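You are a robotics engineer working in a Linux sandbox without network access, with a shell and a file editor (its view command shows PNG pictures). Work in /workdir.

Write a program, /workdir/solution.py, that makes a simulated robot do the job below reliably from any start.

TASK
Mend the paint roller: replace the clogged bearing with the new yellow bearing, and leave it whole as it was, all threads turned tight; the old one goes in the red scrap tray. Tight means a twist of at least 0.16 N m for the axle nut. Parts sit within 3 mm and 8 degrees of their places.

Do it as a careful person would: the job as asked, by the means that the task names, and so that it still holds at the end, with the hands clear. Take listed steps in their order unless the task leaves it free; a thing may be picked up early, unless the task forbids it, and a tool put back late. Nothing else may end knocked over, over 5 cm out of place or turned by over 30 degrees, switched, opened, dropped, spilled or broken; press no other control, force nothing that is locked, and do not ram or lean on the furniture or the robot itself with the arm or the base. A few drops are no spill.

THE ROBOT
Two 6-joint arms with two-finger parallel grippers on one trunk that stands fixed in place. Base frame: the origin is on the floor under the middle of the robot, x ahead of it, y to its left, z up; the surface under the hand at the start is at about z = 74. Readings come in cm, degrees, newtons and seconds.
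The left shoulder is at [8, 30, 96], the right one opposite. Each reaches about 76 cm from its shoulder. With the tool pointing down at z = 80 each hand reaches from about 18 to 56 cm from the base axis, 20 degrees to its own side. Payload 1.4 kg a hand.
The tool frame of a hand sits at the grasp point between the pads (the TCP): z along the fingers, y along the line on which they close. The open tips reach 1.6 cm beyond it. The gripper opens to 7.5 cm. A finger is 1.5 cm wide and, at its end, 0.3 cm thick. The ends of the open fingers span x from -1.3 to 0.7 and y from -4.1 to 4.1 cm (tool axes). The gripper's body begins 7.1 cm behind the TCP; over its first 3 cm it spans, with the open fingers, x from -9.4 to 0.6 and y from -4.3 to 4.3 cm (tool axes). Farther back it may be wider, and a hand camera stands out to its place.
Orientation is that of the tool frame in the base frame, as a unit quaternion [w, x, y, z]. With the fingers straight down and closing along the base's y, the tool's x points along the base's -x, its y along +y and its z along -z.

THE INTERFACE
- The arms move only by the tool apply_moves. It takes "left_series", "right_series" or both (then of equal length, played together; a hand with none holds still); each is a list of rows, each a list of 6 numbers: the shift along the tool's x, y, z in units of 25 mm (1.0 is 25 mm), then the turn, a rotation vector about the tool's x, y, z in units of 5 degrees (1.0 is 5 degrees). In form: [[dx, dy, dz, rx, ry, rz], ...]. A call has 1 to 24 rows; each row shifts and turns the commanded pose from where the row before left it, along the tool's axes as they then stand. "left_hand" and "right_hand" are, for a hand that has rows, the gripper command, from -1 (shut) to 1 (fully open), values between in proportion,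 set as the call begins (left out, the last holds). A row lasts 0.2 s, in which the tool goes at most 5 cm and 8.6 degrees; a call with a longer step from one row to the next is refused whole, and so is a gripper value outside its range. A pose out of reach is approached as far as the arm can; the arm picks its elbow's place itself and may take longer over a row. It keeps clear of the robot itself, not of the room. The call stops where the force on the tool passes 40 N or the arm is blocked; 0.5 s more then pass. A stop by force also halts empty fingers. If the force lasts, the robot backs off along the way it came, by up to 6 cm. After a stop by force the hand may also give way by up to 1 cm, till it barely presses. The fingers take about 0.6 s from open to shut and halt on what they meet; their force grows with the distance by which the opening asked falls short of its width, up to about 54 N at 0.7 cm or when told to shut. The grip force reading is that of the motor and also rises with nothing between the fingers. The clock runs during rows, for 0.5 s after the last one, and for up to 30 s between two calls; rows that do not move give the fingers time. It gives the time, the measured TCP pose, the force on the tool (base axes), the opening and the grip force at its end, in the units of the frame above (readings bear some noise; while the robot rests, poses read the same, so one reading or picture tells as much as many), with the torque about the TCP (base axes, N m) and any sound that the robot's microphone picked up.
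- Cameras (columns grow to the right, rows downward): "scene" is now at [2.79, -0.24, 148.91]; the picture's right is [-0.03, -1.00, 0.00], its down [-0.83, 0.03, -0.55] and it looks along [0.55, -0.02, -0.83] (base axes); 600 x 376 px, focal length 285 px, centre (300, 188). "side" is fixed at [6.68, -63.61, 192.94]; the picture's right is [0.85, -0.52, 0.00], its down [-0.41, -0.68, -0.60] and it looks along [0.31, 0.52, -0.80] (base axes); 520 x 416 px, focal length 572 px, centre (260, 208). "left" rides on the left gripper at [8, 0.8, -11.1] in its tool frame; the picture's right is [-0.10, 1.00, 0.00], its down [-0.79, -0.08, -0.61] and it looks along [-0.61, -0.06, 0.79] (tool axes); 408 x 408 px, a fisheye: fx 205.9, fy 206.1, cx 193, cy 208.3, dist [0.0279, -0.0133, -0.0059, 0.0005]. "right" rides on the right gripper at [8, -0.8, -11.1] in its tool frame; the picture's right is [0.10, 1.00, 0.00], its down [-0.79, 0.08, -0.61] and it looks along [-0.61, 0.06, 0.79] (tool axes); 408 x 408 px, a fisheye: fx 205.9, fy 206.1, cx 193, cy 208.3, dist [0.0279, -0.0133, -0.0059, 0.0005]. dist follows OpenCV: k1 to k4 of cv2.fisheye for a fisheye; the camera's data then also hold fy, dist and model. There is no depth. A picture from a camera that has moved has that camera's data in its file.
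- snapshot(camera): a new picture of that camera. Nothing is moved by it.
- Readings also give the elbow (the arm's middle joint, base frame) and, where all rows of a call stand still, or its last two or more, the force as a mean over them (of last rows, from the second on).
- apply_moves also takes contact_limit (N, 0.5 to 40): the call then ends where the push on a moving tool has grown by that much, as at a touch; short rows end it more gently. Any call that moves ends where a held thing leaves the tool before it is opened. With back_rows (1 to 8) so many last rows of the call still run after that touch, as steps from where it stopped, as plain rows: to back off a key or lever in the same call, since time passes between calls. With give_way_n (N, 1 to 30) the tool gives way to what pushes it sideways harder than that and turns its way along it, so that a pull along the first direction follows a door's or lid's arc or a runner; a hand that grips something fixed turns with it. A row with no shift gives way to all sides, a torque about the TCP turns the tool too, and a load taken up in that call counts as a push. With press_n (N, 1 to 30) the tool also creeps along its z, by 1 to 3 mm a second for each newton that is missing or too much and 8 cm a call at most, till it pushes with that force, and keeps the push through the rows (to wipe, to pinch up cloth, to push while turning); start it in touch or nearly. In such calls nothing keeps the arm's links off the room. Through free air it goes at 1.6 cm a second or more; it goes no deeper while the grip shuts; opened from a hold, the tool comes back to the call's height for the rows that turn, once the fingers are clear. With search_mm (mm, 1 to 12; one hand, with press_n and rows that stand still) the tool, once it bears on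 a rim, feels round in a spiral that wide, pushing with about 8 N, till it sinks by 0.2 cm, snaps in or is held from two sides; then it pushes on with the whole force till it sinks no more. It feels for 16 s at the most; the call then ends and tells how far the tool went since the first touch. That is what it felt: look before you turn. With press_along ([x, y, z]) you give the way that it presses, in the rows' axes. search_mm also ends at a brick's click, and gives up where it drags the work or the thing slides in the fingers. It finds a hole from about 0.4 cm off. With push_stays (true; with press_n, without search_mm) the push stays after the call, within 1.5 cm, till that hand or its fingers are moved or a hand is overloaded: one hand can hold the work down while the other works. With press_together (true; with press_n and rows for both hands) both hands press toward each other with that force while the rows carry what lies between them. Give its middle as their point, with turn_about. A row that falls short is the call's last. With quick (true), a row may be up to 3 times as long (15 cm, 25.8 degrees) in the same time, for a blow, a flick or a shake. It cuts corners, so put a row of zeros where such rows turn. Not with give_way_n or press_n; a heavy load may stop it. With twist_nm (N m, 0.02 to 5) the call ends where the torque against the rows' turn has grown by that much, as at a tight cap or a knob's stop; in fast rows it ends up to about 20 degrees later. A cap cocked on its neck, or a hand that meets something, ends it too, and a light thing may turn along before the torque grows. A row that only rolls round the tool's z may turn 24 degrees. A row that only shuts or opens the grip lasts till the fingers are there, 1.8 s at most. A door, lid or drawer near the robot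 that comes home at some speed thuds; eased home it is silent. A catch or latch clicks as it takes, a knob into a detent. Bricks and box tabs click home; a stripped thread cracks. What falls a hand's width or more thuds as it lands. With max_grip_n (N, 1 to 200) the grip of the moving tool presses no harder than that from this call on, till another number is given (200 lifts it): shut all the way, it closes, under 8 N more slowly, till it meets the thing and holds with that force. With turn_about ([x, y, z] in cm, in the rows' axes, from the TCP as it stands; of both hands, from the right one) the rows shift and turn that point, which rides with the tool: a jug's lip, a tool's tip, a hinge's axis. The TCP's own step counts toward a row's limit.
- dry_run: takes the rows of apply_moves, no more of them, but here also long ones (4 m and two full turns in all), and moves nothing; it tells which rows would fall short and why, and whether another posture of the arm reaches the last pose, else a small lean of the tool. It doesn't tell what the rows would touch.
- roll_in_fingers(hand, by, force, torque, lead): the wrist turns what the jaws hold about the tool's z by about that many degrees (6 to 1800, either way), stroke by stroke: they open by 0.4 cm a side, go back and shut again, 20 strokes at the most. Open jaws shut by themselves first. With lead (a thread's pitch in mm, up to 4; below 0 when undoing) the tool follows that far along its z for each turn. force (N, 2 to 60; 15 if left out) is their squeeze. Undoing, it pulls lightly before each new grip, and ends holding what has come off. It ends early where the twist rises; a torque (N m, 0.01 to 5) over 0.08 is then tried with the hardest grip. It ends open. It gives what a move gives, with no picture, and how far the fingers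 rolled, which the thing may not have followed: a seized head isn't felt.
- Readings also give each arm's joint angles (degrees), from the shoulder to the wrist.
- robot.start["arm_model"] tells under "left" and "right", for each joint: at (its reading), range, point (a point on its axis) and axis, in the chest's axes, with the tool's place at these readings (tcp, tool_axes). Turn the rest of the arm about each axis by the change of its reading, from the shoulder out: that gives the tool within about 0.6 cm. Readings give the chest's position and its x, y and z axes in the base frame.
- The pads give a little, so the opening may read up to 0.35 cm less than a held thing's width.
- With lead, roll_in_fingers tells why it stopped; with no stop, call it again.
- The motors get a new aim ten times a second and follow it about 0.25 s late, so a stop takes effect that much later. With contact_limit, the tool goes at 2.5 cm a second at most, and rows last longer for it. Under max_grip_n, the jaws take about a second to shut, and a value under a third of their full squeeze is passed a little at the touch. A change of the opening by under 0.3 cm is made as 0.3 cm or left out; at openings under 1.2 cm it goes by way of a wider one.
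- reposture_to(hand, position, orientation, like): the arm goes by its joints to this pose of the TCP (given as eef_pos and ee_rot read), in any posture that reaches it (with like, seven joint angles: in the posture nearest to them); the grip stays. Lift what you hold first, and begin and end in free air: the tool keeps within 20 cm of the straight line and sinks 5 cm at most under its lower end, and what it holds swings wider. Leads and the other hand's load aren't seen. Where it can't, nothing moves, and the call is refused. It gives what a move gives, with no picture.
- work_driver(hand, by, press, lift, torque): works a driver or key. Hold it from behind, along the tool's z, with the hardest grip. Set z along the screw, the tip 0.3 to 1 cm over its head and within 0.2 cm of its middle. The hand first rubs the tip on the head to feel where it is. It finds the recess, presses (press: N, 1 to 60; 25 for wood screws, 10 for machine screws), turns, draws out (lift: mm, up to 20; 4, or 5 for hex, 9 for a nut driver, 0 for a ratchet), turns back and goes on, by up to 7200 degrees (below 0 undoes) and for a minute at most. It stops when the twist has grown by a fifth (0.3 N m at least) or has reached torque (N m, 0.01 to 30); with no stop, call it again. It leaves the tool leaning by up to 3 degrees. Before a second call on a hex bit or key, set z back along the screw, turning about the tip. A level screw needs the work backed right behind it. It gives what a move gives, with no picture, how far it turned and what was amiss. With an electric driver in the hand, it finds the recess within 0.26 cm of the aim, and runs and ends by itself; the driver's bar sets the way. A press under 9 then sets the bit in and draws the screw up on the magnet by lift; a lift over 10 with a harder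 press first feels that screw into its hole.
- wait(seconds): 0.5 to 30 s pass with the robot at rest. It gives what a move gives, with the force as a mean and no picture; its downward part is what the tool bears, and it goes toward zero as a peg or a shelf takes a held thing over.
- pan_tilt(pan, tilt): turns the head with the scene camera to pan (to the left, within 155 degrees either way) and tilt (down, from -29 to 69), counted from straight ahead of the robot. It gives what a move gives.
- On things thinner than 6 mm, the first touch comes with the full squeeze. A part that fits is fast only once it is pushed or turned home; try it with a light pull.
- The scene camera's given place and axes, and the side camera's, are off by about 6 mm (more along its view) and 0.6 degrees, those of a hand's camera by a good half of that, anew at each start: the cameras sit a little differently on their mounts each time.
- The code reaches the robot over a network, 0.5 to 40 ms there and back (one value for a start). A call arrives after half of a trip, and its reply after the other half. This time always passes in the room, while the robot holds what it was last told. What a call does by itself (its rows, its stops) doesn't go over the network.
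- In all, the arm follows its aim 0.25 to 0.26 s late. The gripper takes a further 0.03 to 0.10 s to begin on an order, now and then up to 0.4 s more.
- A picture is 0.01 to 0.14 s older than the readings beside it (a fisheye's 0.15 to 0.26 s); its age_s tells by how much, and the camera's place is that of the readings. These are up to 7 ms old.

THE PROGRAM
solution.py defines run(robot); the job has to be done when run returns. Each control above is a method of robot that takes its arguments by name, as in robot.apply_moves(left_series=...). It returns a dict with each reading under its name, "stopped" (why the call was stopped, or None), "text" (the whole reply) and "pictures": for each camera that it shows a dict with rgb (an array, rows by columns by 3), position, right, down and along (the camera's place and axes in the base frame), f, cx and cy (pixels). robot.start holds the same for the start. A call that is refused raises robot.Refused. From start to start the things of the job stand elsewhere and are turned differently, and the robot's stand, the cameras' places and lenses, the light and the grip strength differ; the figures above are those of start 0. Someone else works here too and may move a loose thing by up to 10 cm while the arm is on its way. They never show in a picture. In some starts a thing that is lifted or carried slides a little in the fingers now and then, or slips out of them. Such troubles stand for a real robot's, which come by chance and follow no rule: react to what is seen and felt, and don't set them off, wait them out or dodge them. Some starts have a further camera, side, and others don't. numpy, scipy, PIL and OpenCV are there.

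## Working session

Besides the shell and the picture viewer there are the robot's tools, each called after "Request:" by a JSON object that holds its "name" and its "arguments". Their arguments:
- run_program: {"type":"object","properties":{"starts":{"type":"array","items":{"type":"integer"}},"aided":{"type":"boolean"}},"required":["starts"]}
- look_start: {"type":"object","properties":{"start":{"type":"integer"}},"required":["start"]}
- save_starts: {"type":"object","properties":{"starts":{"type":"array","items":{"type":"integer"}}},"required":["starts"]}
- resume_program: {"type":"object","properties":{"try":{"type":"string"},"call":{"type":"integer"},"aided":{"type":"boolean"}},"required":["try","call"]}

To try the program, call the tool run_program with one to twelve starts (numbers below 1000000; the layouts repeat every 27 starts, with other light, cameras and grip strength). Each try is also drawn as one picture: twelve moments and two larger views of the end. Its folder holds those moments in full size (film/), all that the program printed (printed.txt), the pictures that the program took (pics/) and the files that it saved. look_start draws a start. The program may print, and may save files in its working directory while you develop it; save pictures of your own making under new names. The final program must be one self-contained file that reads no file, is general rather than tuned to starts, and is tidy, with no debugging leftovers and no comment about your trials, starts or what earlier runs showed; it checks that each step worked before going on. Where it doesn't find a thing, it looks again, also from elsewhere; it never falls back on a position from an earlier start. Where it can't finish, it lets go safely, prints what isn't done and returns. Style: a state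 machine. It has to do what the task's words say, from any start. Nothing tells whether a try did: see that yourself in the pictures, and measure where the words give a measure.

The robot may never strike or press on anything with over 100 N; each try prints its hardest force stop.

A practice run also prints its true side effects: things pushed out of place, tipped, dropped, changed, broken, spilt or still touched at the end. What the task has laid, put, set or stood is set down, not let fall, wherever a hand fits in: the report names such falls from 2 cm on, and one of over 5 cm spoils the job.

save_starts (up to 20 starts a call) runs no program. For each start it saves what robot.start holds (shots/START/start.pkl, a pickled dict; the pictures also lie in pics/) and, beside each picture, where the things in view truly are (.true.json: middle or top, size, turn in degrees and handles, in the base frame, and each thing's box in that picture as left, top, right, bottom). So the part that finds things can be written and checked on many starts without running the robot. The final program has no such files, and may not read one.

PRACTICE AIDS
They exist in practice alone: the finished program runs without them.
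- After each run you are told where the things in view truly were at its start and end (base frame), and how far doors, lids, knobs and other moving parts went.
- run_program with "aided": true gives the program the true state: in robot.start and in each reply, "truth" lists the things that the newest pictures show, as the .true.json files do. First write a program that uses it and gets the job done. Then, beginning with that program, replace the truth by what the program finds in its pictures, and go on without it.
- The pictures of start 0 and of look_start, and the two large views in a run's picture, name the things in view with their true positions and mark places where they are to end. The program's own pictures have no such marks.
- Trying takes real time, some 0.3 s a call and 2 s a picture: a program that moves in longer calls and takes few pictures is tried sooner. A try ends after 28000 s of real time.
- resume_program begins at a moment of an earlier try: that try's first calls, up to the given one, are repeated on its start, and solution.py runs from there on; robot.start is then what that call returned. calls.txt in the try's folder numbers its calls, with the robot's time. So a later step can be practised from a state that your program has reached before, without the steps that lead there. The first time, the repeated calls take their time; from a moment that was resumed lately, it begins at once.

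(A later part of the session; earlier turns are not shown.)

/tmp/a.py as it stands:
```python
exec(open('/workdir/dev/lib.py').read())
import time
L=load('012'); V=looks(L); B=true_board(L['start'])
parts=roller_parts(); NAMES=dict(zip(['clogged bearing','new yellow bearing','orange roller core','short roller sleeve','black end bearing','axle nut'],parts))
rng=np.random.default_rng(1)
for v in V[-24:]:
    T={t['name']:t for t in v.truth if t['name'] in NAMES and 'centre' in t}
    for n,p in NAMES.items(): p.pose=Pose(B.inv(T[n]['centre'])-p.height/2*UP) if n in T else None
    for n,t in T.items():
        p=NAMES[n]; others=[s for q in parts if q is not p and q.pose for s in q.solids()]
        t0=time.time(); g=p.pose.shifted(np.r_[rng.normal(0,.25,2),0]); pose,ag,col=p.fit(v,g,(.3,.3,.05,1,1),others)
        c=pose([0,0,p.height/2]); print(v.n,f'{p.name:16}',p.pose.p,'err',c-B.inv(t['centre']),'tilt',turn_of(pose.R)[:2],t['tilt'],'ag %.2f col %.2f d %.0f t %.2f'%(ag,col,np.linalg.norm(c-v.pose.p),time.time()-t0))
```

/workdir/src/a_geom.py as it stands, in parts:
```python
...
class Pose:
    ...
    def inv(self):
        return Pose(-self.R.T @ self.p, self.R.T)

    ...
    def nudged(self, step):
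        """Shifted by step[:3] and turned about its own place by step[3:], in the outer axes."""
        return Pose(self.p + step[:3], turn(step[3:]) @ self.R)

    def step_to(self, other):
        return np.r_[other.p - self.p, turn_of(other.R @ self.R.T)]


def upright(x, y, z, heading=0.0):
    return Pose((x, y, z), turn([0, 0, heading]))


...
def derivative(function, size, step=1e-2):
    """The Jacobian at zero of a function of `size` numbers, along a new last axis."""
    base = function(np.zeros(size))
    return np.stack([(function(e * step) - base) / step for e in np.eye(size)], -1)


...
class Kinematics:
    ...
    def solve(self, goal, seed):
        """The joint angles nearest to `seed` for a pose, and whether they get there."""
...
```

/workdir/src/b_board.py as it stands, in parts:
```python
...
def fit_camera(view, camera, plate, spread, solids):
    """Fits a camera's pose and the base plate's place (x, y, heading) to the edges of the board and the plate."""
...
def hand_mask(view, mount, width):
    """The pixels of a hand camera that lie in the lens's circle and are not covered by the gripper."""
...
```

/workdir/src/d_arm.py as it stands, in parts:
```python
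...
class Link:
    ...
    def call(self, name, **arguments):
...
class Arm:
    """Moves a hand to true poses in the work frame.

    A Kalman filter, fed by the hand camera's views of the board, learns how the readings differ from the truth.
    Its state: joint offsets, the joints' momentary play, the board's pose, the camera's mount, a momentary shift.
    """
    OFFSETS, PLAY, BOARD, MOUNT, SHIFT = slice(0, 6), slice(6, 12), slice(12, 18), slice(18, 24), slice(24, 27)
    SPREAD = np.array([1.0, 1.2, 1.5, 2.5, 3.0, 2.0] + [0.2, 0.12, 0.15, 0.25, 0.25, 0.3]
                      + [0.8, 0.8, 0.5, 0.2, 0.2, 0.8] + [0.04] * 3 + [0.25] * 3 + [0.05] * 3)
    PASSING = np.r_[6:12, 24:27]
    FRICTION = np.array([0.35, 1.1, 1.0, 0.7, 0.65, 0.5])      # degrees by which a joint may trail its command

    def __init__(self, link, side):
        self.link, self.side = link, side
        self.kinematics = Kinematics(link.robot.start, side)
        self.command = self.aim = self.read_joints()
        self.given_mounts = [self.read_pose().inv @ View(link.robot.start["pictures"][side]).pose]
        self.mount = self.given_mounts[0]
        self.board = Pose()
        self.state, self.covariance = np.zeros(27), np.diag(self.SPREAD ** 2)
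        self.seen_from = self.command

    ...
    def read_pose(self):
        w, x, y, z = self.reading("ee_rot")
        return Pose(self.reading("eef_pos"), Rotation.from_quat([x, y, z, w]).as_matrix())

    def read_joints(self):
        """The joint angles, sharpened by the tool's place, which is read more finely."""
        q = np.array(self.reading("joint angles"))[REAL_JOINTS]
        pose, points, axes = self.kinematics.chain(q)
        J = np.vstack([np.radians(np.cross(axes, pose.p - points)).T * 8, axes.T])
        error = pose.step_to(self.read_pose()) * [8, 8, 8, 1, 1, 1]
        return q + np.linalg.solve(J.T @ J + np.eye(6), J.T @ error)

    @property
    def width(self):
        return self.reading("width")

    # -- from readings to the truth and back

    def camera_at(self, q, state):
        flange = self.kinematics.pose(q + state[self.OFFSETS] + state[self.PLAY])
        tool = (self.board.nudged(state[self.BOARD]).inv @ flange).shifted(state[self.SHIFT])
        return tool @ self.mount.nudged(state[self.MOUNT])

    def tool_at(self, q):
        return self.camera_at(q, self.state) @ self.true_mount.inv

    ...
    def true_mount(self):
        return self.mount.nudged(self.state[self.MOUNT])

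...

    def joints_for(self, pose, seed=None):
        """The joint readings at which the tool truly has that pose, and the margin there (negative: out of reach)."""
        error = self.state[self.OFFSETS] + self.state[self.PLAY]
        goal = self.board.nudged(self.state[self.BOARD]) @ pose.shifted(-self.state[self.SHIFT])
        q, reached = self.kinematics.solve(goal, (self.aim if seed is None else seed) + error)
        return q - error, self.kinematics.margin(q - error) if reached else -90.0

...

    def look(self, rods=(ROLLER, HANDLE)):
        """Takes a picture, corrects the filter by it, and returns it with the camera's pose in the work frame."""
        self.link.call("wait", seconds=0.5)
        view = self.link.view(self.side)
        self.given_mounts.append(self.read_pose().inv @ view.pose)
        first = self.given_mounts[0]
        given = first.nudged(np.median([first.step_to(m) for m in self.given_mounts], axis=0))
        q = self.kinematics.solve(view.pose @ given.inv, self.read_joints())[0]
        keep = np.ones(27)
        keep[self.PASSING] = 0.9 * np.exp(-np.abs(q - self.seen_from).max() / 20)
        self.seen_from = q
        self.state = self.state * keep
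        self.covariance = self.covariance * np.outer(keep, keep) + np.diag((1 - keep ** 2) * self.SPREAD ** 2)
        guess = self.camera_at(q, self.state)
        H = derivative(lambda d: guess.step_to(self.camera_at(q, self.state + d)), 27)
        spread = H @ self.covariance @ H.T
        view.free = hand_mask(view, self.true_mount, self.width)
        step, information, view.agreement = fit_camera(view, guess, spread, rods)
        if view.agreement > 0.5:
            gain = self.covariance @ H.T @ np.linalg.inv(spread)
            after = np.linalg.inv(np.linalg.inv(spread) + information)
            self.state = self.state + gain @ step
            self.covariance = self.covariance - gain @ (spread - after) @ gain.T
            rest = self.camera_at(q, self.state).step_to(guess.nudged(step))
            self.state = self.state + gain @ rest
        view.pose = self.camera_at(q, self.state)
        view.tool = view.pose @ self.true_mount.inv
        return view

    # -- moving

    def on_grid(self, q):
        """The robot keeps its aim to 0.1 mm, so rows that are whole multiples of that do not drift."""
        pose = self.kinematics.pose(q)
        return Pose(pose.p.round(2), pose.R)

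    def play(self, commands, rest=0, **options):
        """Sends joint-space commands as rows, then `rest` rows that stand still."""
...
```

```bash
cd /workdir && python3 - <<'EOF'
s=open('src/d_arm.py').read()
s=s.replace('''    Its state: joint offsets, the joints' momentary play, the board's pose, the camera's mount, a momentary shift.
    """
    OFFSETS, PLAY, BOARD, MOUNT, SHIFT = slice(0, 6), slice(6, 12), slice(12, 18), slice(18, 24), slice(24, 27)
''','''    Its state: joint offsets, the joints' momentary play, the board's pose, the camera's mount, a momentary shift,
    and the place of the roller's base plate, which can creep on the board.
    """
    OFFSETS, PLAY, BOARD, MOUNT, SHIFT, PLATE = (slice(*s) for s in ((0, 6), (6, 12), (12, 18), (18, 24), (24, 27), (27, 30)))
''').replace("+ [0.04] * 3 + [0.25] * 3 + [0.05] * 3)","+ [0.04] * 3 + [0.25] * 3 + [0.05] * 3 + [0.03, 0.03, 0.1])")
s=s.replace("np.zeros(27), np.diag","np.zeros(30), np.diag")
old=s[s.index("    def look(self"):s.index("    # -- moving")]
new='''    def look(self, solids):
        """Takes a picture, corrects the filter by it, and returns it with the camera's pose in the work frame."""
        self.link.call("wait", seconds=0.5)
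        view = self.link.view(self.side)
        self.given_mounts.append(self.read_pose().inv @ view.pose)
        first = self.given_mounts[0]
        given = first.nudged(np.median([first.step_to(m) for m in self.given_mounts[:25]], axis=0))
        q = self.kinematics.solve(view.pose @ given.inv, self.read_joints())[0]
        self.age(q)
        guess, plate = self.camera_at(q, self.state), self.state[self.PLATE]

        def seen(state):
            return np.r_[guess.step_to(self.camera_at(q, state)), state[self.PLATE] - plate]

        H = derivative(lambda d: seen(self.state + d), 30)
        spread = H @ self.covariance @ H.T
        view.free = hand_mask(view, self.true_mount, self.width)
        step, information, view.agreement = fit_camera(view, guess, plate, spread, solids)
        if view.agreement > 0.5:
            gain = self.covariance @ H.T @ np.linalg.inv(spread)
            after = np.linalg.inv(np.linalg.inv(spread) + information)
            self.covariance = self.covariance - gain @ (spread - after) @ gain.T
            for _ in range(2):
                self.state = self.state + gain @ (step - seen(self.state))
        view.pose = self.camera_at(q, self.state)
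        view.tool = view.pose @ self.true_mount.inv
        return view

    def age(self, q):
        """Forgets the play the more, the farther the arm has gone since the last picture."""
        keep, noise = np.ones(30), np.zeros(30)
        keep[self.PASSING] = 0.9 * np.exp(-np.abs(q - self.seen_from).max() / 20)
        noise[self.PLATE] = 0.3
        self.seen_from = q
        self.state = self.state * keep
        self.covariance = self.covariance * np.outer(keep, keep) + np.diag((1 - keep ** 2 + noise ** 2) * self.SPREAD ** 2)

'''
s=s.replace(old,new)
s=s.replace('''    def joints_for(self''','''    @property
    def plate(self):
        x, y, heading = self.state[self.PLATE]
        return upright(x, y, 0, heading)

    def joints_for(self''')
open('src/d_arm.py','w').write(s)
EOF
python3 /tmp/a.py
```

```text
181 new bearing      [  0.2  -22.3   -0.05] err [ 0.08 -0.12  0.  ] tilt [0.04 0.03] 0 ag 0.67 col 1.00 d 33 t 0.03
181 sleeve           [0.   0.   3.45] err [-0.06 -0.1   0.02] tilt [ 0.43 -0.4 ] 0 ag 0.82 col 0.98 d 22 t 0.06
181 end bearing      [ 0.    0.   12.85] err [-0.04  0.07 -0.02] tilt [ 0.13 -0.08] 0 ag 0.88 col 0.93 d 18 t 0.03
181 nut              [ 0.1  -0.1  15.45] err [-0.06  0.03 -0.03] tilt [ 0.17 -0.05] 1 ag 0.78 col 1.00 d 15 t 0.03
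181 clogged bearing  [0.   0.   2.95] err [0.09 0.07 0.  ] tilt [0. 0.] 0 ag 0.00 col 0.00 d 27 t 0.00
186 new bearing      [  0.2  -22.3   -0.05] err [ 0.17 -0.18 -0.01] tilt [0.75 0.59] 0 ag 0.69 col 1.00 d 25 t 0.04
186 core             [0.  0.  3.5] err [-0.18 -0.04  0.  ] tilt [0. 0.] 0 ag 0.00 col 0.00 d 14 t 0.00
186 sleeve           [0.   0.   3.45] err [-0.11 -0.09  0.06] tilt [-0.11 -0.47] 0 ag 0.78 col 0.79 d 14 t 0.05
186 end bearing      [ 0.    0.   12.85] err [ 0.01 -0.07  0.  ] tilt [0. 0.] 0 ag 0.00 col 0.20 d 13 t 0.00
186 nut              [-4.2  -9.4   0.85] err [-0.01  0.02 -0.01] tilt [-0.24 -0.36] 0 ag 0.90 col 0.99 d 15 t 0.03
186 clogged bearing  [0.   0.   2.95] err [ 0.38  0.09 -0.04] tilt [0.63 0.37] 0 ag 0.00 col 1.00 d 17 t 0.01
189 new bearing      [  0.2  -22.3   -0.05] err [ 0.17 -0.2  -0.01] tilt [1.02 0.48] 0 ag 0.73 col 1.00 d 24 t 0.03
189 core             [0.  0.  3.5] err [-0.68 -0.47  0.  ] tilt [0. 0.] 0 ag 0.00 col 0.00 d 13 t 0.00
189 sleeve           [0.   0.   3.45] err [-0.11 -0.11  0.01] tilt [ 0.   -1.43] 0 ag 0.82 col 0.78 d 13 t 0.04
189 end bearing      [ 0.    0.   12.85] err [0.05 0.05 0.  ] tilt [0. 0.] 0 ag 0.00 col 0.00 d 13 t 0.00
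189 nut              [-4.1  -9.2   0.05] err [-0.01  0.04 -0.03] tilt [-0.45 -0.06] 1 ag 0.87 col 0.98 d 15 t 0.03
189 clogged bearing  [0.   0.   2.95] err [0.3  0.36 0.01] tilt [-0.4  -0.16] 0 ag 0.00 col 1.00 d 16 t 0.01
193 new bearing      [  0.2  -22.3   -0.05] err [ 0.29 -0.28  0.  ] tilt [0.84 0.56] 0 ag 0.82 col 1.00 d 27 t 0.03
193 sleeve           [0.   0.   3.45] err [-0.2   0.1   0.02] tilt [-2.19 -1.78] 0 ag 0.45 col 0.67 d 15 t 0.05
193 end bearing      [ 0.    0.   12.85] err [-0.05 -0.02  0.02] tilt [-0.17 -0.94] 0 ag 0.57 col 0.22 d 13 t 0.03
193 nut              [-4.1  -9.2  -0.05] err [-0.01  0.02 -0.02] tilt [-0.16  0.2 ] 0 ag 1.00 col 1.00 d 19 t 0.04
193 clogged bearing  [0.   0.   2.95] err [0.01 0.18 0.02] tilt [0.83 1.16] 0 ag 0.00 col 0.99 d 18 t 0.01
196 new bearing      [  0.2  -22.3   -0.05] err [ 0.08 -0.14 -0.01] tilt [0.66 0.59] 0 ag 0.90 col 1.00 d 39 t 0.04
196 sleeve           [0.   0.   3.45] err [-0.09  0.04  0.04] tilt [-0.29 -0.54] 0 ag 0.96 col 1.00 d 23 t 0.05
196 end bearing      [ 0.    0.   12.85] err [-0.05  0.04 -0.04] tilt [0.43 0.54] 0 ag 0.73 col 0.93 d 18 t 0.04
196 nut              [-4.1  -9.2  -0.05] err [-0.03  0.07 -0.01] tilt [-0.05  0.05] 0 ag 0.73 col 0.91 d 31 t 0.03
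196 clogged bearing  [0.   0.   2.95] err [ 0.18 -0.13  0.  ] tilt [0. 0.] 0 ag 0.00 col 0.00 d 27 t 0.00
200 new bearing      [  0.2  -22.3   -0.05] err [ 0.07 -0.18 -0.02] tilt [1.09 0.47] 0 ag 0.88 col 1.00 d 38 t 0.04
200 sleeve           [0.   0.   3.45] err [-0.08  0.04  0.04] tilt [-0.18 -0.43] 0 ag 0.96 col 0.99 d 22 t 0.05
200 end bearing      [ 0.    0.   12.85] err [-0.09  0.04 -0.02] tilt [0.43 0.86] 0 ag 0.64 col 0.95 d 17 t 0.04
200 nut              [-4.1  -9.2  -0.05] err [-0.03  0.02 -0.01] tilt [0.1  0.04] 0 ag 0.66 col 0.92 d 31 t 0.03
200 clogged bearing  [0.   0.   2.95] err [-0.25 -0.28  0.  ] tilt [0. 0.] 0 ag 0.00 col 1.00 d 26 t 0.00
209 new bearing      [  0.2  -22.3   -0.05] err [ 0.07 -0.24 -0.01] tilt [1.11 0.41] 0 ag 0.89 col 0.99 d 37 t 0.04
209 sleeve           [0.   0.   3.45] err [-0.12  0.06  0.04] tilt [-0.29 -0.7 ] 0 ag 0.95 col 0.95 d 20 t 0.05
209 end bearing      [ 0.    0.   12.85] err [-0.02  0.01 -0.02] tilt [0.52 1.88] 0 ag 0.68 col 0.96 d 16 t 0.04
209 nut              [-4.1  -9.2  -0.05] err [-0.04  0.05 -0.02] tilt [0.01 0.07] 0 ag 0.72 col 0.96 d 29 t 0.04
209 clogged bearing  [0.   0.   2.95] err [-0.2   0.19  0.  ] tilt [0. 0.] 0 ag 0.00 col 1.00 d 24 t 0.00
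213 new bearing      [  0.2  -22.3   -0.05] err [ 0.08 -0.2  -0.  ] tilt [1.28 0.35] 0 ag 0.87 col 1.00 d 37 t 0.04
213 sleeve           [0.   0.   3.45] err [-0.24  0.1   0.01] tilt [-0.53 -1.34] 0 ag 0.98 col 1.00 d 20 t 0.05
213 end bearing      [ 0.   -0.1  12.95] err [-0.07  0.08 -0.04] tilt [0.75 1.93] 0 ag 0.81 col 0.97 d 16 t 0.03
213 nut              [-4.1  -9.2  -0.05] err [-0.04  0.1  -0.01] tilt [0.07 0.1 ] 0 ag 0.70 col 0.95 d 29 t 0.03
213 clogged bearing  [0.   0.   2.95] err [-0.29 -0.31  0.01] tilt [-0.12 -0.11] 0 ag 0.00 col 1.00 d 24 t 0.02
216 new bearing      [  0.2  -22.3   -0.05] err [ 0.09 -0.18 -0.01] tilt [0.96 0.56] 0 ag 0.89 col 1.00 d 37 t 0.04
216 sleeve           [0.   0.   3.45] err [-0.1   0.04  0.04] tilt [-0.25 -0.57] 0 ag 0.98 col 1.00 d 21 t 0.05
216 end bearing      [ 0.   -0.1  13.65] err [ 0.01  0.08 -0.05] tilt [0.36 1.22] 0 ag 0.84 col 0.99 d 16 t 0.03
216 nut              [-4.1  -9.2  -0.05] err [-0.03  0.07 -0.01] tilt [0.01 0.08] 0 ag 0.72 col 0.93 d 29 t 0.03
216 clogged bearing  [0.   0.   2.95] err [-0.02 -0.06  0.  ] tilt [0. 0.] 0 ag 0.00 col 0.00 d 25 t 0.00
219 new bearing      [  0.2  -22.3   -0.05] err [ 0.08 -0.2  -0.02] tilt [1.06 0.06] 0 ag 0.89 col 0.99 d 38 t 0.04
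219 core             [0.  0.  3.5] err [-0.03  0.01  0.  ] tilt [0. 0.] 0 ag 0.00 col 0.00 d 22 t 0.00
219 sleeve           [0.   0.   3.45] err [-0.09  0.05  0.04] tilt [-0.18 -0.44] 0 ag 0.97 col 1.00 d 22 t 0.06
219 end bearing      [ 0.   -0.1  14.45] err [-0.08  0.12 -0.04] tilt [0.06 0.58] 0 ag 0.90 col 0.87 d 16 t 0.03
219 nut              [-4.1  -9.2  -0.05] err [-0.04  0.05 -0.01] tilt [0.05 0.08] 0 ag 0.64 col 0.90 d 30 t 0.04
219 clogged bearing  [0.   0.   2.95] err [0.3 0.1 0. ] tilt [0. 0.] 0 ag 0.00 col 0.00 d 26 t 0.00
222 new bearing      [  0.2  -22.3   -0.05] err [ 0.06 -0.23 -0.01] tilt [1.18 0.37] 0 ag 0.89 col 0.99 d 39 t 0.04
222 core             [0.  0.  3.5] err [ 0.44 -0.03  0.  ] tilt [0. 0.] 0 ag 0.00 col 1.00 d 23 t 0.00
222 sleeve           [0.   0.   3.45] err [-0.11  0.05  0.05] tilt [-0.26 -0.5 ] 0 ag 0.94 col 0.99 d 23 t 0.06
222 end bearing      [ 0.   -0.1  16.25] err [-0.11  0.11 -0.06] tilt [0.46 1.1 ] 0 ag 0.72 col 0.91 d 16 t 0.03
222 nut              [-4.1  -9.2  -0.05] err [-0.01  0.01 -0.01] tilt [0.03 0.03] 0 ag 0.64 col 0.88 d 32 t 0.03
222 clogged bearing  [0.   0.   2.95] err [-0.18  0.12  0.  ] tilt [0. 0.] 0 ag 0.00 col 1.00 d 28 t 0.00
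225 new bearing      [  0.2  -22.3   -0.05] err [-0.26  0.17  0.  ] tilt [0. 0.] 0 ag 0.00 col 1.00 d 21 t 0.01
225 sleeve           [0.   0.   3.45] err [-0.03 -0.15  0.03] tilt [0.47 0.87] 0 ag 0.63 col 0.97 d 17 t 0.03
225 end bearing      [ -4.4  -15.1    0.65] err [ 0.06  0.06 -0.07] tilt [1.14 2.45] 1 ag 0.98 col 0.92 d 16 t 0.03
225 nut              [-4.1  -9.2  -0.05] err [ 0.03  0.13 -0.05] tilt [-0.19 -0.31] 0 ag 0.86 col 0.99 d 16 t 0.03
225 clogged bearing  [0.   0.   2.95] err [0.48 0.11 0.04] tilt [0.19 0.29] 0 ag 0.00 col 0.99 d 20 t 0.01
228 new bearing      [  0.2  -22.3   -0.05] err [-0.21 -0.13  0.  ] tilt [0. 0.] 0 ag 0.00 col 1.00 d 21 t 0.01
228 sleeve           [0.   0.   3.45] err [-0.02 -0.15  0.02] tilt [0.19 0.63] 0 ag 0.55 col 0.94 d 17 t 0.03
228 end bearing      [ -4.4  -15.1    0.05] err [-0.    0.11 -0.07] tilt [0.79 2.24] 0 ag 0.95 col 0.90 d 16 t 0.03
228 nut              [-4.1  -9.2  -0.05] err [ 0.02  0.13 -0.04] tilt [-0.31 -0.24] 0 ag 0.86 col 0.99 d 15 t 0.03
228 clogged bearing  [0.   0.   2.95] err [0.35 0.03 0.12] tilt [-2.55  1.69] 0 ag 0.00 col 0.99 d 19 t 0.01
232 new bearing      [  0.2  -22.3   -0.05] err [ 0.14 -0.14 -0.01] tilt [0.41 0.83] 0 ag 0.63 col 1.00 d 23 t 0.02
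232 core             [0.  0.  3.5] err [-0.27  0.36  0.  ] tilt [0. 0.] 0 ag 0.00 col 0.00 d 18 t 0.00
232 sleeve           [0.   0.   3.45] err [-0.01 -0.15  0.04] tilt [0.96 0.72] 0 ag 0.70 col 1.00 d 18 t 0.04
232 end bearing      [ -4.4  -15.    -0.05] err [-0.03  0.01 -0.03] tilt [0.4  1.12] 0 ag 1.00 col 0.97 d 19 t 0.04
232 nut              [-4.1  -9.2  -0.05] err [ 0.03  0.1  -0.04] tilt [-0.08 -0.06] 0 ag 0.88 col 1.00 d 18 t 0.03
232 clogged bearing  [0.   0.   2.95] err [ 0.37 -0.12  0.06] tilt [-0.18  1.65] 0 ag 0.00 col 1.00 d 21 t 0.01
235 new bearing      [  0.2  -22.3   -0.05] err [ 0.08 -0.16 -0.01] tilt [1.   0.52] 0 ag 0.90 col 1.00 d 39 t 0.05
235 core             [0.  0.  3.5] err [-0.04 -0.01  0.03] tilt [-0.59 -0.32] 0 ag 0.93 col 0.95 d 23 t 0.03
235 sleeve           [0.   0.   3.45] err [-0.08  0.04  0.16] tilt [-0.28 -0.14] 0 ag 0.86 col 1.00 d 23 t 0.07
235 end bearing      [ -4.4  -15.    -0.05] err [-0.07  0.04 -0.01] tilt [ 0.32 -0.02] 0 ag 0.91 col 0.79 d 34 t 0.04
235 nut              [-4.1  -9.2  -0.05] err [-0.03  0.03 -0.01] tilt [0.01 0.1 ] 0 ag 0.68 col 0.89 d 32 t 0.04
235 clogged bearing  [0.   0.   2.95] err [ 0.22 -0.06  0.  ] tilt [0. 0.] 0 ag 0.00 col 0.00 d 28 t 0.00
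238 new bearing      [  0.2  -22.3   -0.05] err [ 0.08 -0.22 -0.01] tilt [1.29 0.69] 0 ag 0.89 col 1.00 d 37 t 0.04
238 core             [0.  0.  3.5] err [-0.07  0.09  0.02] tilt [ 0.59 -0.37] 0 ag 0.81 col 0.74 d 20 t 0.03
238 sleeve           [0.   0.   3.45] err [-0.15  0.05  0.2 ] tilt [-0.18 -0.65] 0 ag 0.94 col 1.00 d 20 t 0.07
238 end bearing      [ -4.4  -15.    -0.05] err [-0.04  0.01 -0.02] tilt [1.15 0.36] 0 ag 0.89 col 0.92 d 31 t 0.04
238 nut              [-4.1  -9.2  -0.05] err [-0.03  0.08 -0.01] tilt [0.05 0.08] 0 ag 0.67 col 1.00 d 28 t 0.03
238 clogged bearing  [0.   0.   2.95] err [-0.01  0.04  0.  ] tilt [0. 0.] 0 ag 0.00 col 0.00 d 24 t 0.00
241 new bearing      [  0.2  -22.3   -0.05] err [ 0.01 -0.2  -0.  ] tilt [1.46 0.53] 0 ag 0.88 col 1.00 d 38 t 0.04
241 core             [0.  0.  3.5] err [-0.06 -0.03  0.05] tilt [-0.56 -0.04] 0 ag 0.89 col 0.99 d 21 t 0.03
241 sleeve           [0.   0.   3.45] err [-0.04  0.06  0.22] tilt [ 0.03 -0.71] 0 ag 0.97 col 1.00 d 21 t 0.07
241 end bearing      [ -4.4  -15.    -0.05] err [-0.05  0.01 -0.01] tilt [ 0.41 -0.05] 0 ag 0.89 col 0.64 d 34 t 0.04
241 nut              [-4.1  -9.2  -0.05] err [-0.05  0.   -0.  ] tilt [ 0.16 -0.05] 0 ag 0.70 col 0.58 d 31 t 0.03
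241 clogged bearing  [0.   0.   2.95] err [ 0.22 -0.28  0.  ] tilt [0. 0.] 0 ag 0.00 col 0.00 d 26 t 0.00
247 new bearing      [  0.2  -22.3   -0.05] err [ 0.15 -0.27 -0.01] tilt [1.33 0.65] 0 ag 0.89 col 0.98 d 35 t 0.04
247 core             [0.  0.  3.5] err [-0.17  0.39 -0.01] tilt [-0.13  0.68] 0 ag 0.34 col 0.38 d 18 t 0.03
247 sleeve           [0.   0.   3.45] err [-0.18  0.06  0.12] tilt [-0.23 -0.79] 0 ag 0.81 col 0.90 d 18 t 0.07
247 end bearing      [ -4.4  -15.    -0.05] err [-0.02 -0.04 -0.04] tilt [1.16 0.39] 0 ag 0.92 col 0.98 d 29 t 0.04
247 nut              [-4.1  -9.2  -0.05] err [ 0.03  0.05 -0.03] tilt [0.31 0.25] 0 ag 0.66 col 1.00 d 26 t 0.03
247 clogged bearing  [0.   0.   2.95] err [0.28 0.04 0.  ] tilt [0. 0.] 0 ag 0.00 col 0.00 d 22 t 0.00
255 new bearing      [  0.2  -22.3   -0.05] err [ 0.16 -0.34 -0.02] tilt [1.24 0.5 ] 0 ag 0.88 col 0.97 d 34 t 0.04
255 core             [0.  0.  3.5] err [0.81 0.8  0.  ] tilt [-0.66  0.44] 0 ag 0.22 col 0.20 d 17 t 0.03
255 sleeve           [0.   0.   3.45] err [-0.15  0.05  0.07] tilt [-0.21 -0.66] 0 ag 0.81 col 0.82 d 16 t 0.07
255 end bearing      [ -4.4  -15.    -0.05] err [-0.03 -0.05 -0.03] tilt [1.54 0.39] 0 ag 0.99 col 0.96 d 27 t 0.04
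255 nut              [-4.1  -9.2  -0.05] err [-0.01  0.06 -0.01] tilt [0.42 0.31] 0 ag 0.66 col 0.99 d 24 t 0.03
255 clogged bearing  [0.   0.   2.95] err [-0.24 -0.07  0.  ] tilt [0. 0.] 0 ag 0.00 col 0.97 d 20 t 0.00
259 new bearing      [  0.2  -22.3   -0.05] err [ 0.17 -0.31 -0.02] tilt [1.28 0.66] 0 ag 0.89 col 0.98 d 34 t 0.05
259 core             [0.  0.  3.5] err [-0.87  0.07 -0.02] tilt [-0.17 -0.2 ] 0 ag 0.38 col 0.27 d 16 t 0.03
259 sleeve           [0.   0.   3.55] err [-0.18  0.05 -0.01] tilt [-0.06 -0.87] 0 ag 0.82 col 0.78 d 16 t 0.06
259 end bearing      [ -4.4  -15.    -0.05] err [-0.04 -0.03 -0.03] tilt [1.48 0.47] 0 ag 0.91 col 0.98 d 27 t 0.04
259 nut              [-4.1  -9.2  -0.05] err [ 0.01  0.06 -0.02] tilt [0.37 0.34] 0 ag 0.70 col 0.99 d 24 t 0.04
259 clogged bearing  [0.   0.   2.95] err [-0.07  0.19  0.  ] tilt [0. 0.] 0 ag 0.00 col 1.00 d 20 t 0.00
262 new bearing      [  0.2  -22.3   -0.05] err [ 0.13 -0.29 -0.01] tilt [1.2  0.61] 0 ag 0.86 col 0.98 d 35 t 0.04
262 core             [-0.1  0.   3.5] err [-0.17 -0.13  0.  ] tilt [0. 0.] 0 ag 0.00 col 0.00 d 18 t 0.00
262 sleeve           [-0.1   0.    5.25] err [-0.17  0.06  0.09] tilt [-0.04  0.25] 1 ag 0.81 col 0.84 d 16 t 0.07
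262 end bearing      [ -4.4  -15.    -0.05] err [-0.02 -0.05 -0.03] tilt [1.4 0.6] 0 ag 0.91 col 0.98 d 29 t 0.04
262 nut              [-4.1  -9.2  -0.05] err [ 0.01  0.06 -0.02] tilt [0.2  0.13] 0 ag 0.68 col 1.00 d 25 t 0.04
262 clogged bearing  [0.   0.   2.95] err [ 0.53 -0.84 -0.03] tilt [-1.42  0.69] 0 ag 0.00 col 1.00 d 22 t 0.02
265 new bearing      [  0.2  -22.3   -0.05] err [ 0.11 -0.25 -0.01] tilt [1.02 0.32] 0 ag 0.89 col 0.99 d 37 t 0.04
265 core             [ 0.  -0.1  3.5] err [0.02 0.14 0.01] tilt [-0.1   0.08] 2 ag 0.88 col 0.79 d 21 t 0.03
265 sleeve           [ 0.   -0.3   9.15] err [-0.17  0.1   0.09] tilt [-0.29  0.13] 1 ag 0.78 col 0.82 d 16 t 0.07
265 end bearing      [ -4.4  -15.    -0.05] err [-0.05 -0.01 -0.02] tilt [1.13 0.4 ] 0 ag 0.91 col 0.98 d 32 t 0.04
265 nut              [-4.1  -9.2  -0.05] err [-0.    0.05 -0.02] tilt [0.07 0.13] 0 ag 0.72 col 1.00 d 29 t 0.03
265 clogged bearing  [0.   0.   2.95] err [ 0.11 -0.01  0.01] tilt [-0.06  0.37] 0 ag 0.93 col 0.70 d 25 t 0.03
268 new bearing      [  0.2  -22.3   -0.05] err [ 0.11 -0.18 -0.  ] tilt [1.04 0.61] 0 ag 0.90 col 0.99 d 40 t 0.04
268 core             [-0.1 -0.1  6. ] err [-0.44  0.28 -0.  ] tilt [ 1.01 -0.51] 3 ag 0.65 col 0.62 d 21 t 0.03
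268 sleeve           [ 0.   -0.3  12.15] err [-0.21  0.09  0.09] tilt [-0.21  0.28] 1 ag 0.79 col 0.80 d 16 t 0.06
268 end bearing      [ -4.4  -15.    -0.05] err [-0.03  0.01 -0.02] tilt [0.67 0.49] 0 ag 0.93 col 0.95 d 34 t 0.04
268 nut              [-4.1  -9.2  -0.05] err [ 0.    0.06 -0.02] tilt [ 0.09 -0.02] 0 ag 0.64 col 1.00 d 31 t 0.04
268 clogged bearing  [-0.1   0.    2.95] err [0.2  0.02 0.01] tilt [-0.02  0.24] 0 ag 0.93 col 0.77 d 28 t 0.03
271 new bearing      [  0.2  -22.3   -0.05] err [ 0.1  -0.2  -0.01] tilt [1.01 0.44] 0 ag 0.88 col 1.00 d 43 t 0.05
271 core             [ 0.   0.  10.4] err [-0.01  0.31  0.01] tilt [0.44 0.09] 4 ag 0.89 col 0.81 d 21 t 0.03
271 sleeve           [ 0.   -0.3  16.55] err [-0.17  0.17  0.12] tilt [-0.25  0.06] 0 ag 0.79 col 0.81 d 16 t 0.07
271 end bearing      [ -4.4  -15.    -0.05] err [-0.05  0.01 -0.02] tilt [0.48 0.14] 0 ag 0.93 col 0.92 d 38 t 0.04
271 nut              [-4.1  -9.2  -0.05] err [-0.01  0.05 -0.01] tilt [0.   0.08] 0 ag 0.73 col 1.00 d 35 t 0.04
271 clogged bearing  [-0.1   0.    2.95] err [0.17 0.06 0.01] tilt [ 0.35 -0.14] 0 ag 0.76 col 0.82 d 32 t 0.04
```

```bash
cd /workdir && ls && ls src dev runs && wc -l src/*.py dev/*.py && cat src/a_geom.py
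```

```text
__pycache__
dev
old
pics
runs
shots
solution.py
src
start0
tmp
dev:
base.py
build.sh
calls.py
cam.py
e1.py
e2.py
e3.py
e4.py
e5.py
e6.py
e7.py
e8.py
e9.py
fit0.py
harness.py
kin.py
lag.py
lag2.py
lib.py
mont.py

runs:
003_start3
004_start10
004_start3
005_start10
006_start10
007_start10
008_start10
009_start10
010_start10
011_start10
012_start10
013_start10
014_start10

src:
a_geom.py
b_board.py
c_parts.py
d_arm.py
  264 src/a_geom.py
   93 src/b_board.py
  126 src/c_parts.py
  216 src/d_arm.py
   57 dev/base.py
   15 dev/calls.py
   43 dev/cam.py
   26 dev/e1.py
   25 dev/e2.py
   21 dev/e3.py
   30 dev/e4.py
   15 dev/e5.py
   32 dev/e6.py
   30 dev/e7.py
   51 dev/e8.py
   21 dev/e9.py
   60 dev/fit0.py
   46 dev/harness.py
   28 dev/kin.py
   18 dev/lag.py
   31 dev/lag2.py
   36 dev/lib.py
   18 dev/mont.py
 1302 total
import cv2
import numpy as np
from scipy.ndimage import map_coordinates
from scipy.spatial.transform import Rotation

UP = np.array([0.0, 0.0, 1.0])
FINGERS_DOWN = np.diag([-1.0, 1.0, -1.0])
REAL_JOINTS = [0, 1, 3, 4, 5, 6]


# ---------------------------------------------------------------- geometry

def unit(v):
    v = np.asarray(v, float)
    return v / np.maximum(np.linalg.norm(v, axis=-1, keepdims=True), 1e-12)


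def turn(vector):
    """The matrix of a rotation vector in degrees."""
    return cv2.Rodrigues(np.radians(np.asarray(vector, float)))[0]


def turn_of(matrix):
    """The rotation vector, in degrees, of a matrix."""
    return np.degrees(Rotation.from_matrix(matrix).as_rotvec())


def angle_between(a, b):
    return float(np.degrees(np.arccos(np.clip(unit(a) @ unit(b), -1, 1))))


class Pose:
    """A place p and axes R; `a @ b` chains two poses, `a(points)` maps points."""

    def __init__(self, p=(0, 0, 0), R=np.eye(3)):
        self.p, self.R = np.array(p, float), np.array(R, float)

    def __matmul__(self, other):
        return Pose(self(other.p), self.R @ other.R)

    def __call__(self, points):
        return np.asarray(points, float) @ self.R.T + self.p

    @property
    def inv(self):
        return Pose(-self.R.T @ self.p, self.R.T)

    def shifted(self, by):
        return Pose(self.p + by, self.R)

    def nudged(self, step):
        """Shifted by step[:3] and turned about its own place by step[3:], in the outer axes."""
        return Pose(self.p + step[:3], turn(step[3:]) @ self.R)

    def step_to(self, other):
        return np.r_[other.p - self.p, turn_of(other.R @ self.R.T)]


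def upright(x, y, z, heading=0.0):
    return Pose((x, y, z), turn([0, 0, heading]))


def tool_axes(heading, lean=0.0):
    """Fingers down, the camera behind them as seen along `heading`; `lean` points them ahead."""
    return turn([0, 0, heading]) @ turn([0, -lean, 0]) @ FINGERS_DOWN


def derivative(function, size, step=1e-2):
    """The Jacobian at zero of a function of `size` numbers, along a new last axis."""
    base = function(np.zeros(size))
    return np.stack([(function(e * step) - base) / step for e in np.eye(size)], -1)


class Cylinder:
    """A solid about the z axis of a pose."""

    def __init__(self, pose, radius, low, high):
        self.pose, self.radius, self.low, self.high = pose, radius, low, high

    def distance(self, points):
        x, y, z = self.pose.inv(points).T
        return np.maximum(np.hypot(x, y) - self.radius, np.maximum(self.low - z, z - self.high))

    def hides(self, points, eye, depth=1.0):
        """Which lines of sight meet it, up to `depth` times the way to their points."""
        eye = self.pose.inv(eye)
        way = self.pose.inv(points) - eye
        ends = np.sort((np.array([self.low + 0.01, self.high - 0.01]) - eye[2]) / (way[:, 2:] + 1e-9), axis=1)
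        first, last = np.maximum(ends[:, 0], 0), np.minimum(ends[:, 1], depth)
        nearest = np.clip(-(way[:, :2] @ eye[:2]) / ((way[:, :2] ** 2).sum(1) + 1e-9), first, last)
        return (first < last) & (np.linalg.norm(eye[:2] + way[:, :2] * nearest[:, None], axis=1) < self.radius - 0.01)


class Kinematics:
    def __init__(self, start, side):
        model = start["arm_model"][side]
        chest = Pose(start["chest position"], np.array(start["chest axes"]).T)
        self.home = np.array(model["at"])[REAL_JOINTS]
        self.limits = np.array(model["range"])[REAL_JOINTS]
        self.points = chest(np.array(model["point"])[REAL_JOINTS])
        self.axes = unit(np.array(model["axis"])[REAL_JOINTS] @ chest.R.T)
        self.tool = chest @ Pose(model["tcp"], Rotation.from_matrix(np.array(model["tool_axes"]).T).as_matrix())

    def chain(self, q):
        """The tool's pose, and each joint's place and axis."""
        link, points, axes = Pose(), [], []
        for point, axis, angle in zip(self.points, self.axes, q - self.home):
            points.append(link(point))
            axes.append(link.R @ axis)
            R = turn(axis * angle)
            link = link @ Pose(point - R @ point, R)
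        return link @ self.tool, np.array(points), np.array(axes)

    def pose(self, q):
        return self.chain(q)[0]

    def solve(self, goal, seed):
        """The joint angles nearest to `seed` for a pose, and whether they get there."""
        q = np.array(seed, float)
        for _ in range(40):
            pose, points, axes = self.chain(q)
            error = pose.step_to(goal)
            if np.abs(error).max() < 2e-3:
                return q, True
            J = np.vstack([np.radians(np.cross(axes, pose.p - points)).T, axes.T])
            step = np.linalg.solve(J.T @ J + 1e-4 * np.eye(6), J.T @ error)
            q += step * min(1.0, 20 / np.abs(step).max())
            q[2] = max(q[2], 5.0)
        return q, False

    def margin(self, q):
        """Degrees left to the nearest joint limit or to a stretched elbow."""
        return min((q - self.limits[:, 0]).min(), (self.limits[:, 1] - q).min(), (q[2] - 20) / 2)


# ---------------------------------------------------------------- pictures

class View:
    """A picture with its lens and its camera's pose."""

    def __init__(self, picture):
        self.rgb = np.asarray(picture["rgb"], np.float32)
        axes = np.array([picture["right"], picture["down"], picture["along"]]).T
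        self.pose = Pose(picture["position"], Rotation.from_matrix(axes).as_matrix())
        self.focal = np.array([picture["f"], picture.get("fy", picture["f"])])
        self.centre = np.array([picture["cx"], picture["cy"]]) - 0.5
        self.fisheye = picture["dist"] if picture.get("model") == "fisheye" else None
        self.free = np.ones(self.rgb.shape[:2], bool)
        self.tints = None

    def bend(self, angle):
        k, a = self.fisheye, angle * angle
        return 1 + a * (k[0] + a * (k[1] + a * (k[2] + a * k[3])))

    def project(self, points, pose=None):
        pose = pose or self.pose
        X = (np.asarray(points, float) - pose.p) @ pose.R
        if self.fisheye is None:
            return X[..., :2] / np.maximum(X[..., 2:], 1e-3) * self.focal + self.centre
        r = np.hypot(X[..., 0], X[..., 1]) + 1e-12
        angle = np.minimum(np.arctan2(r, X[..., 2]), 1.5)
        return X[..., :2] * (angle * self.bend(angle) / r)[..., None] * self.focal + self.centre

    def rays(self, pixels):
        m = (np.asarray(pixels, float) - self.centre) / self.focal
        if self.fisheye is None:
            return unit(np.concatenate([m, np.ones_like(m[..., :1])], -1)) @ self.pose.R.T
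        bent = np.linalg.norm(m, axis=-1, keepdims=True) + 1e-12
        angle = bent
        for _ in range(6):
            angle = bent / self.bend(angle)
        return np.concatenate([m * np.sin(angle) / bent, np.cos(angle)], -1) @ self.pose.R.T

    def on_level(self, pixels, z):
        rays = self.rays(pixels)
        return self.pose.p + rays * (z - self.pose.p[2]) / np.minimum(rays[..., 2:], -1e-3)

    def look_up(self, image, pixels, outside=0):
        i = np.round(pixels).astype(int)
        h, w = image.shape[:2]
        inside = (i[..., 0] >= 0) & (i[..., 0] < w) & (i[..., 1] >= 0) & (i[..., 1] < h)
        values = image[np.clip(i[..., 1], 0, h - 1), np.clip(i[..., 0], 0, w - 1)]
        values[~inside] = outside
        return values

    def sees(self, points, solids, pose=None):
        pose = pose or self.pose
        seen = self.look_up(self.free, self.project(points, pose), False)
        for solid in solids:
            seen &= ~solid.hides(points, pose.p)
        return seen

    def normals(self, points, tangents, outward, pose=None):
        """The unit directions in the picture that cross edges outward."""
        pixels = self.project(points, pose)
        along = self.project(points + 0.01 * tangents, pose) - pixels
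        normals = unit(np.c_[along[:, 1], -along[:, 0]])
        side = ((self.project(points + 0.01 * outward, pose) - pixels) * normals).sum(1)
        return normals * np.where(side < 0, -1, 1)[:, None]


def blur(image, sigma):
    return cv2.GaussianBlur(np.asarray(image, np.float32), (0, 0), sigma)


def sample(image, pixels):
    return map_coordinates(image, [pixels[..., 1], pixels[..., 0]], order=1, mode="nearest")


def line_points(a, b, count):
    a, b = np.array(a, float), np.array(b, float)
    return a + (b - a) * ((np.arange(count) + 0.5) / count)[:, None]


def steepest_drop(image, pixels, normals, reach, least):
    """How far along each normal the image falls most steeply, and where there is such an edge.

    In an image with several channels, the fall is from the colour inside to the colour outside.
    """
    t = np.arange(-reach - 1, reach + 1.01, 0.25)
    line = pixels[:, None] + normals[:, None] * t[None, :, None]
    beside = np.c_[-normals[:, 1], normals[:, 0]][:, None]
    profile = np.stack([sum(sample(channel, line + beside * k) for k in (-1, 0, 1)) / 3
                        for channel in np.moveaxis(np.atleast_3d(image), 2, 0)], -1)
    way = unit(profile[:, 0] - profile[:, -1]) if image.ndim == 3 else np.ones((len(pixels), 1))
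    drop = np.einsum("ptc,pc->pt", profile[:, :-6] - profile[:, 6:], way)
    k = np.clip(drop.argmax(1), 1, drop.shape[1] - 2)
    a, b, c = (drop[np.arange(len(k)), k + d] for d in (-1, 0, 1))
    peak = np.clip(0.5 * (a - c) / np.minimum(a - 2 * b + c, -1e-6), -1, 1)
    return t[3:-3][k] + 0.25 * peak, (b >= a) & (b >= c) & (b > least)


def fit_outline(view, outline, spread, inside, edges, least, weight, stages=((4, 1.5), (3, 0.8), (2, 0.4), (2, 0.3))):
    """Fits a model's outline to a picture, from a guess with the covariance `spread`.

    outline(step) gives what is in sight after a step from the guess: a function from steps to its pixels, and the
    normals. A random search on the image `inside`, high within the outline, comes first; then the `edges` refine it.
    Returns the step, the information on it, and the share of the outline that lies on an edge.
    """
    size = len(spread)
    prior, step = np.linalg.inv(spread), np.zeros(size)
    pixels_at, normals = outline(step)
    if len(normals) < 20:
        return step, np.zeros((size, size)), 0.0
    if inside is not None:
        pixels, J, random = pixels_at(step)[::2], derivative(pixels_at, size)[::2], np.random.default_rng(0)
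        for width, margin in ((1.3, 3), (0.4, 2), (0.15, 1.5)):
            trials = step + random.multivariate_normal(np.zeros(size), spread * width ** 2, 2000)
            moved, across = pixels + np.einsum("pij,tj->tpi", J, trials), margin * normals[::2]
            contrast = (view.look_up(inside, moved - across) - view.look_up(inside, moved + across)).mean(1)
            step = trials[(contrast - 0.004 * np.einsum("ti,ij,tj->t", trials, prior, trials)).argmax()]
    for reach, scale in stages:
        pixels_at, normals = outline(step)
        if len(normals) < 20:
            return step, np.zeros((size, size)), 0.0
        offsets, found = steepest_drop(edges, pixels_at(step), normals, reach, least)
        A = np.einsum("pi,pij->pj", normals, derivative(lambda d: pixels_at(step + d), size))[found]
        more, b = np.zeros(size), offsets[found]
        for _ in range(8):
            w = weight / (1 + ((b - A @ more) / scale) ** 2)
            information = A.T @ (A * w[:, None])
            more = np.linalg.solve(information + prior, A.T @ (w * b) - prior @ step)
        step = step + more
    return step, information, (np.abs(b - A @ more) < 0.75).sum() / max(len(normals), 30)
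```

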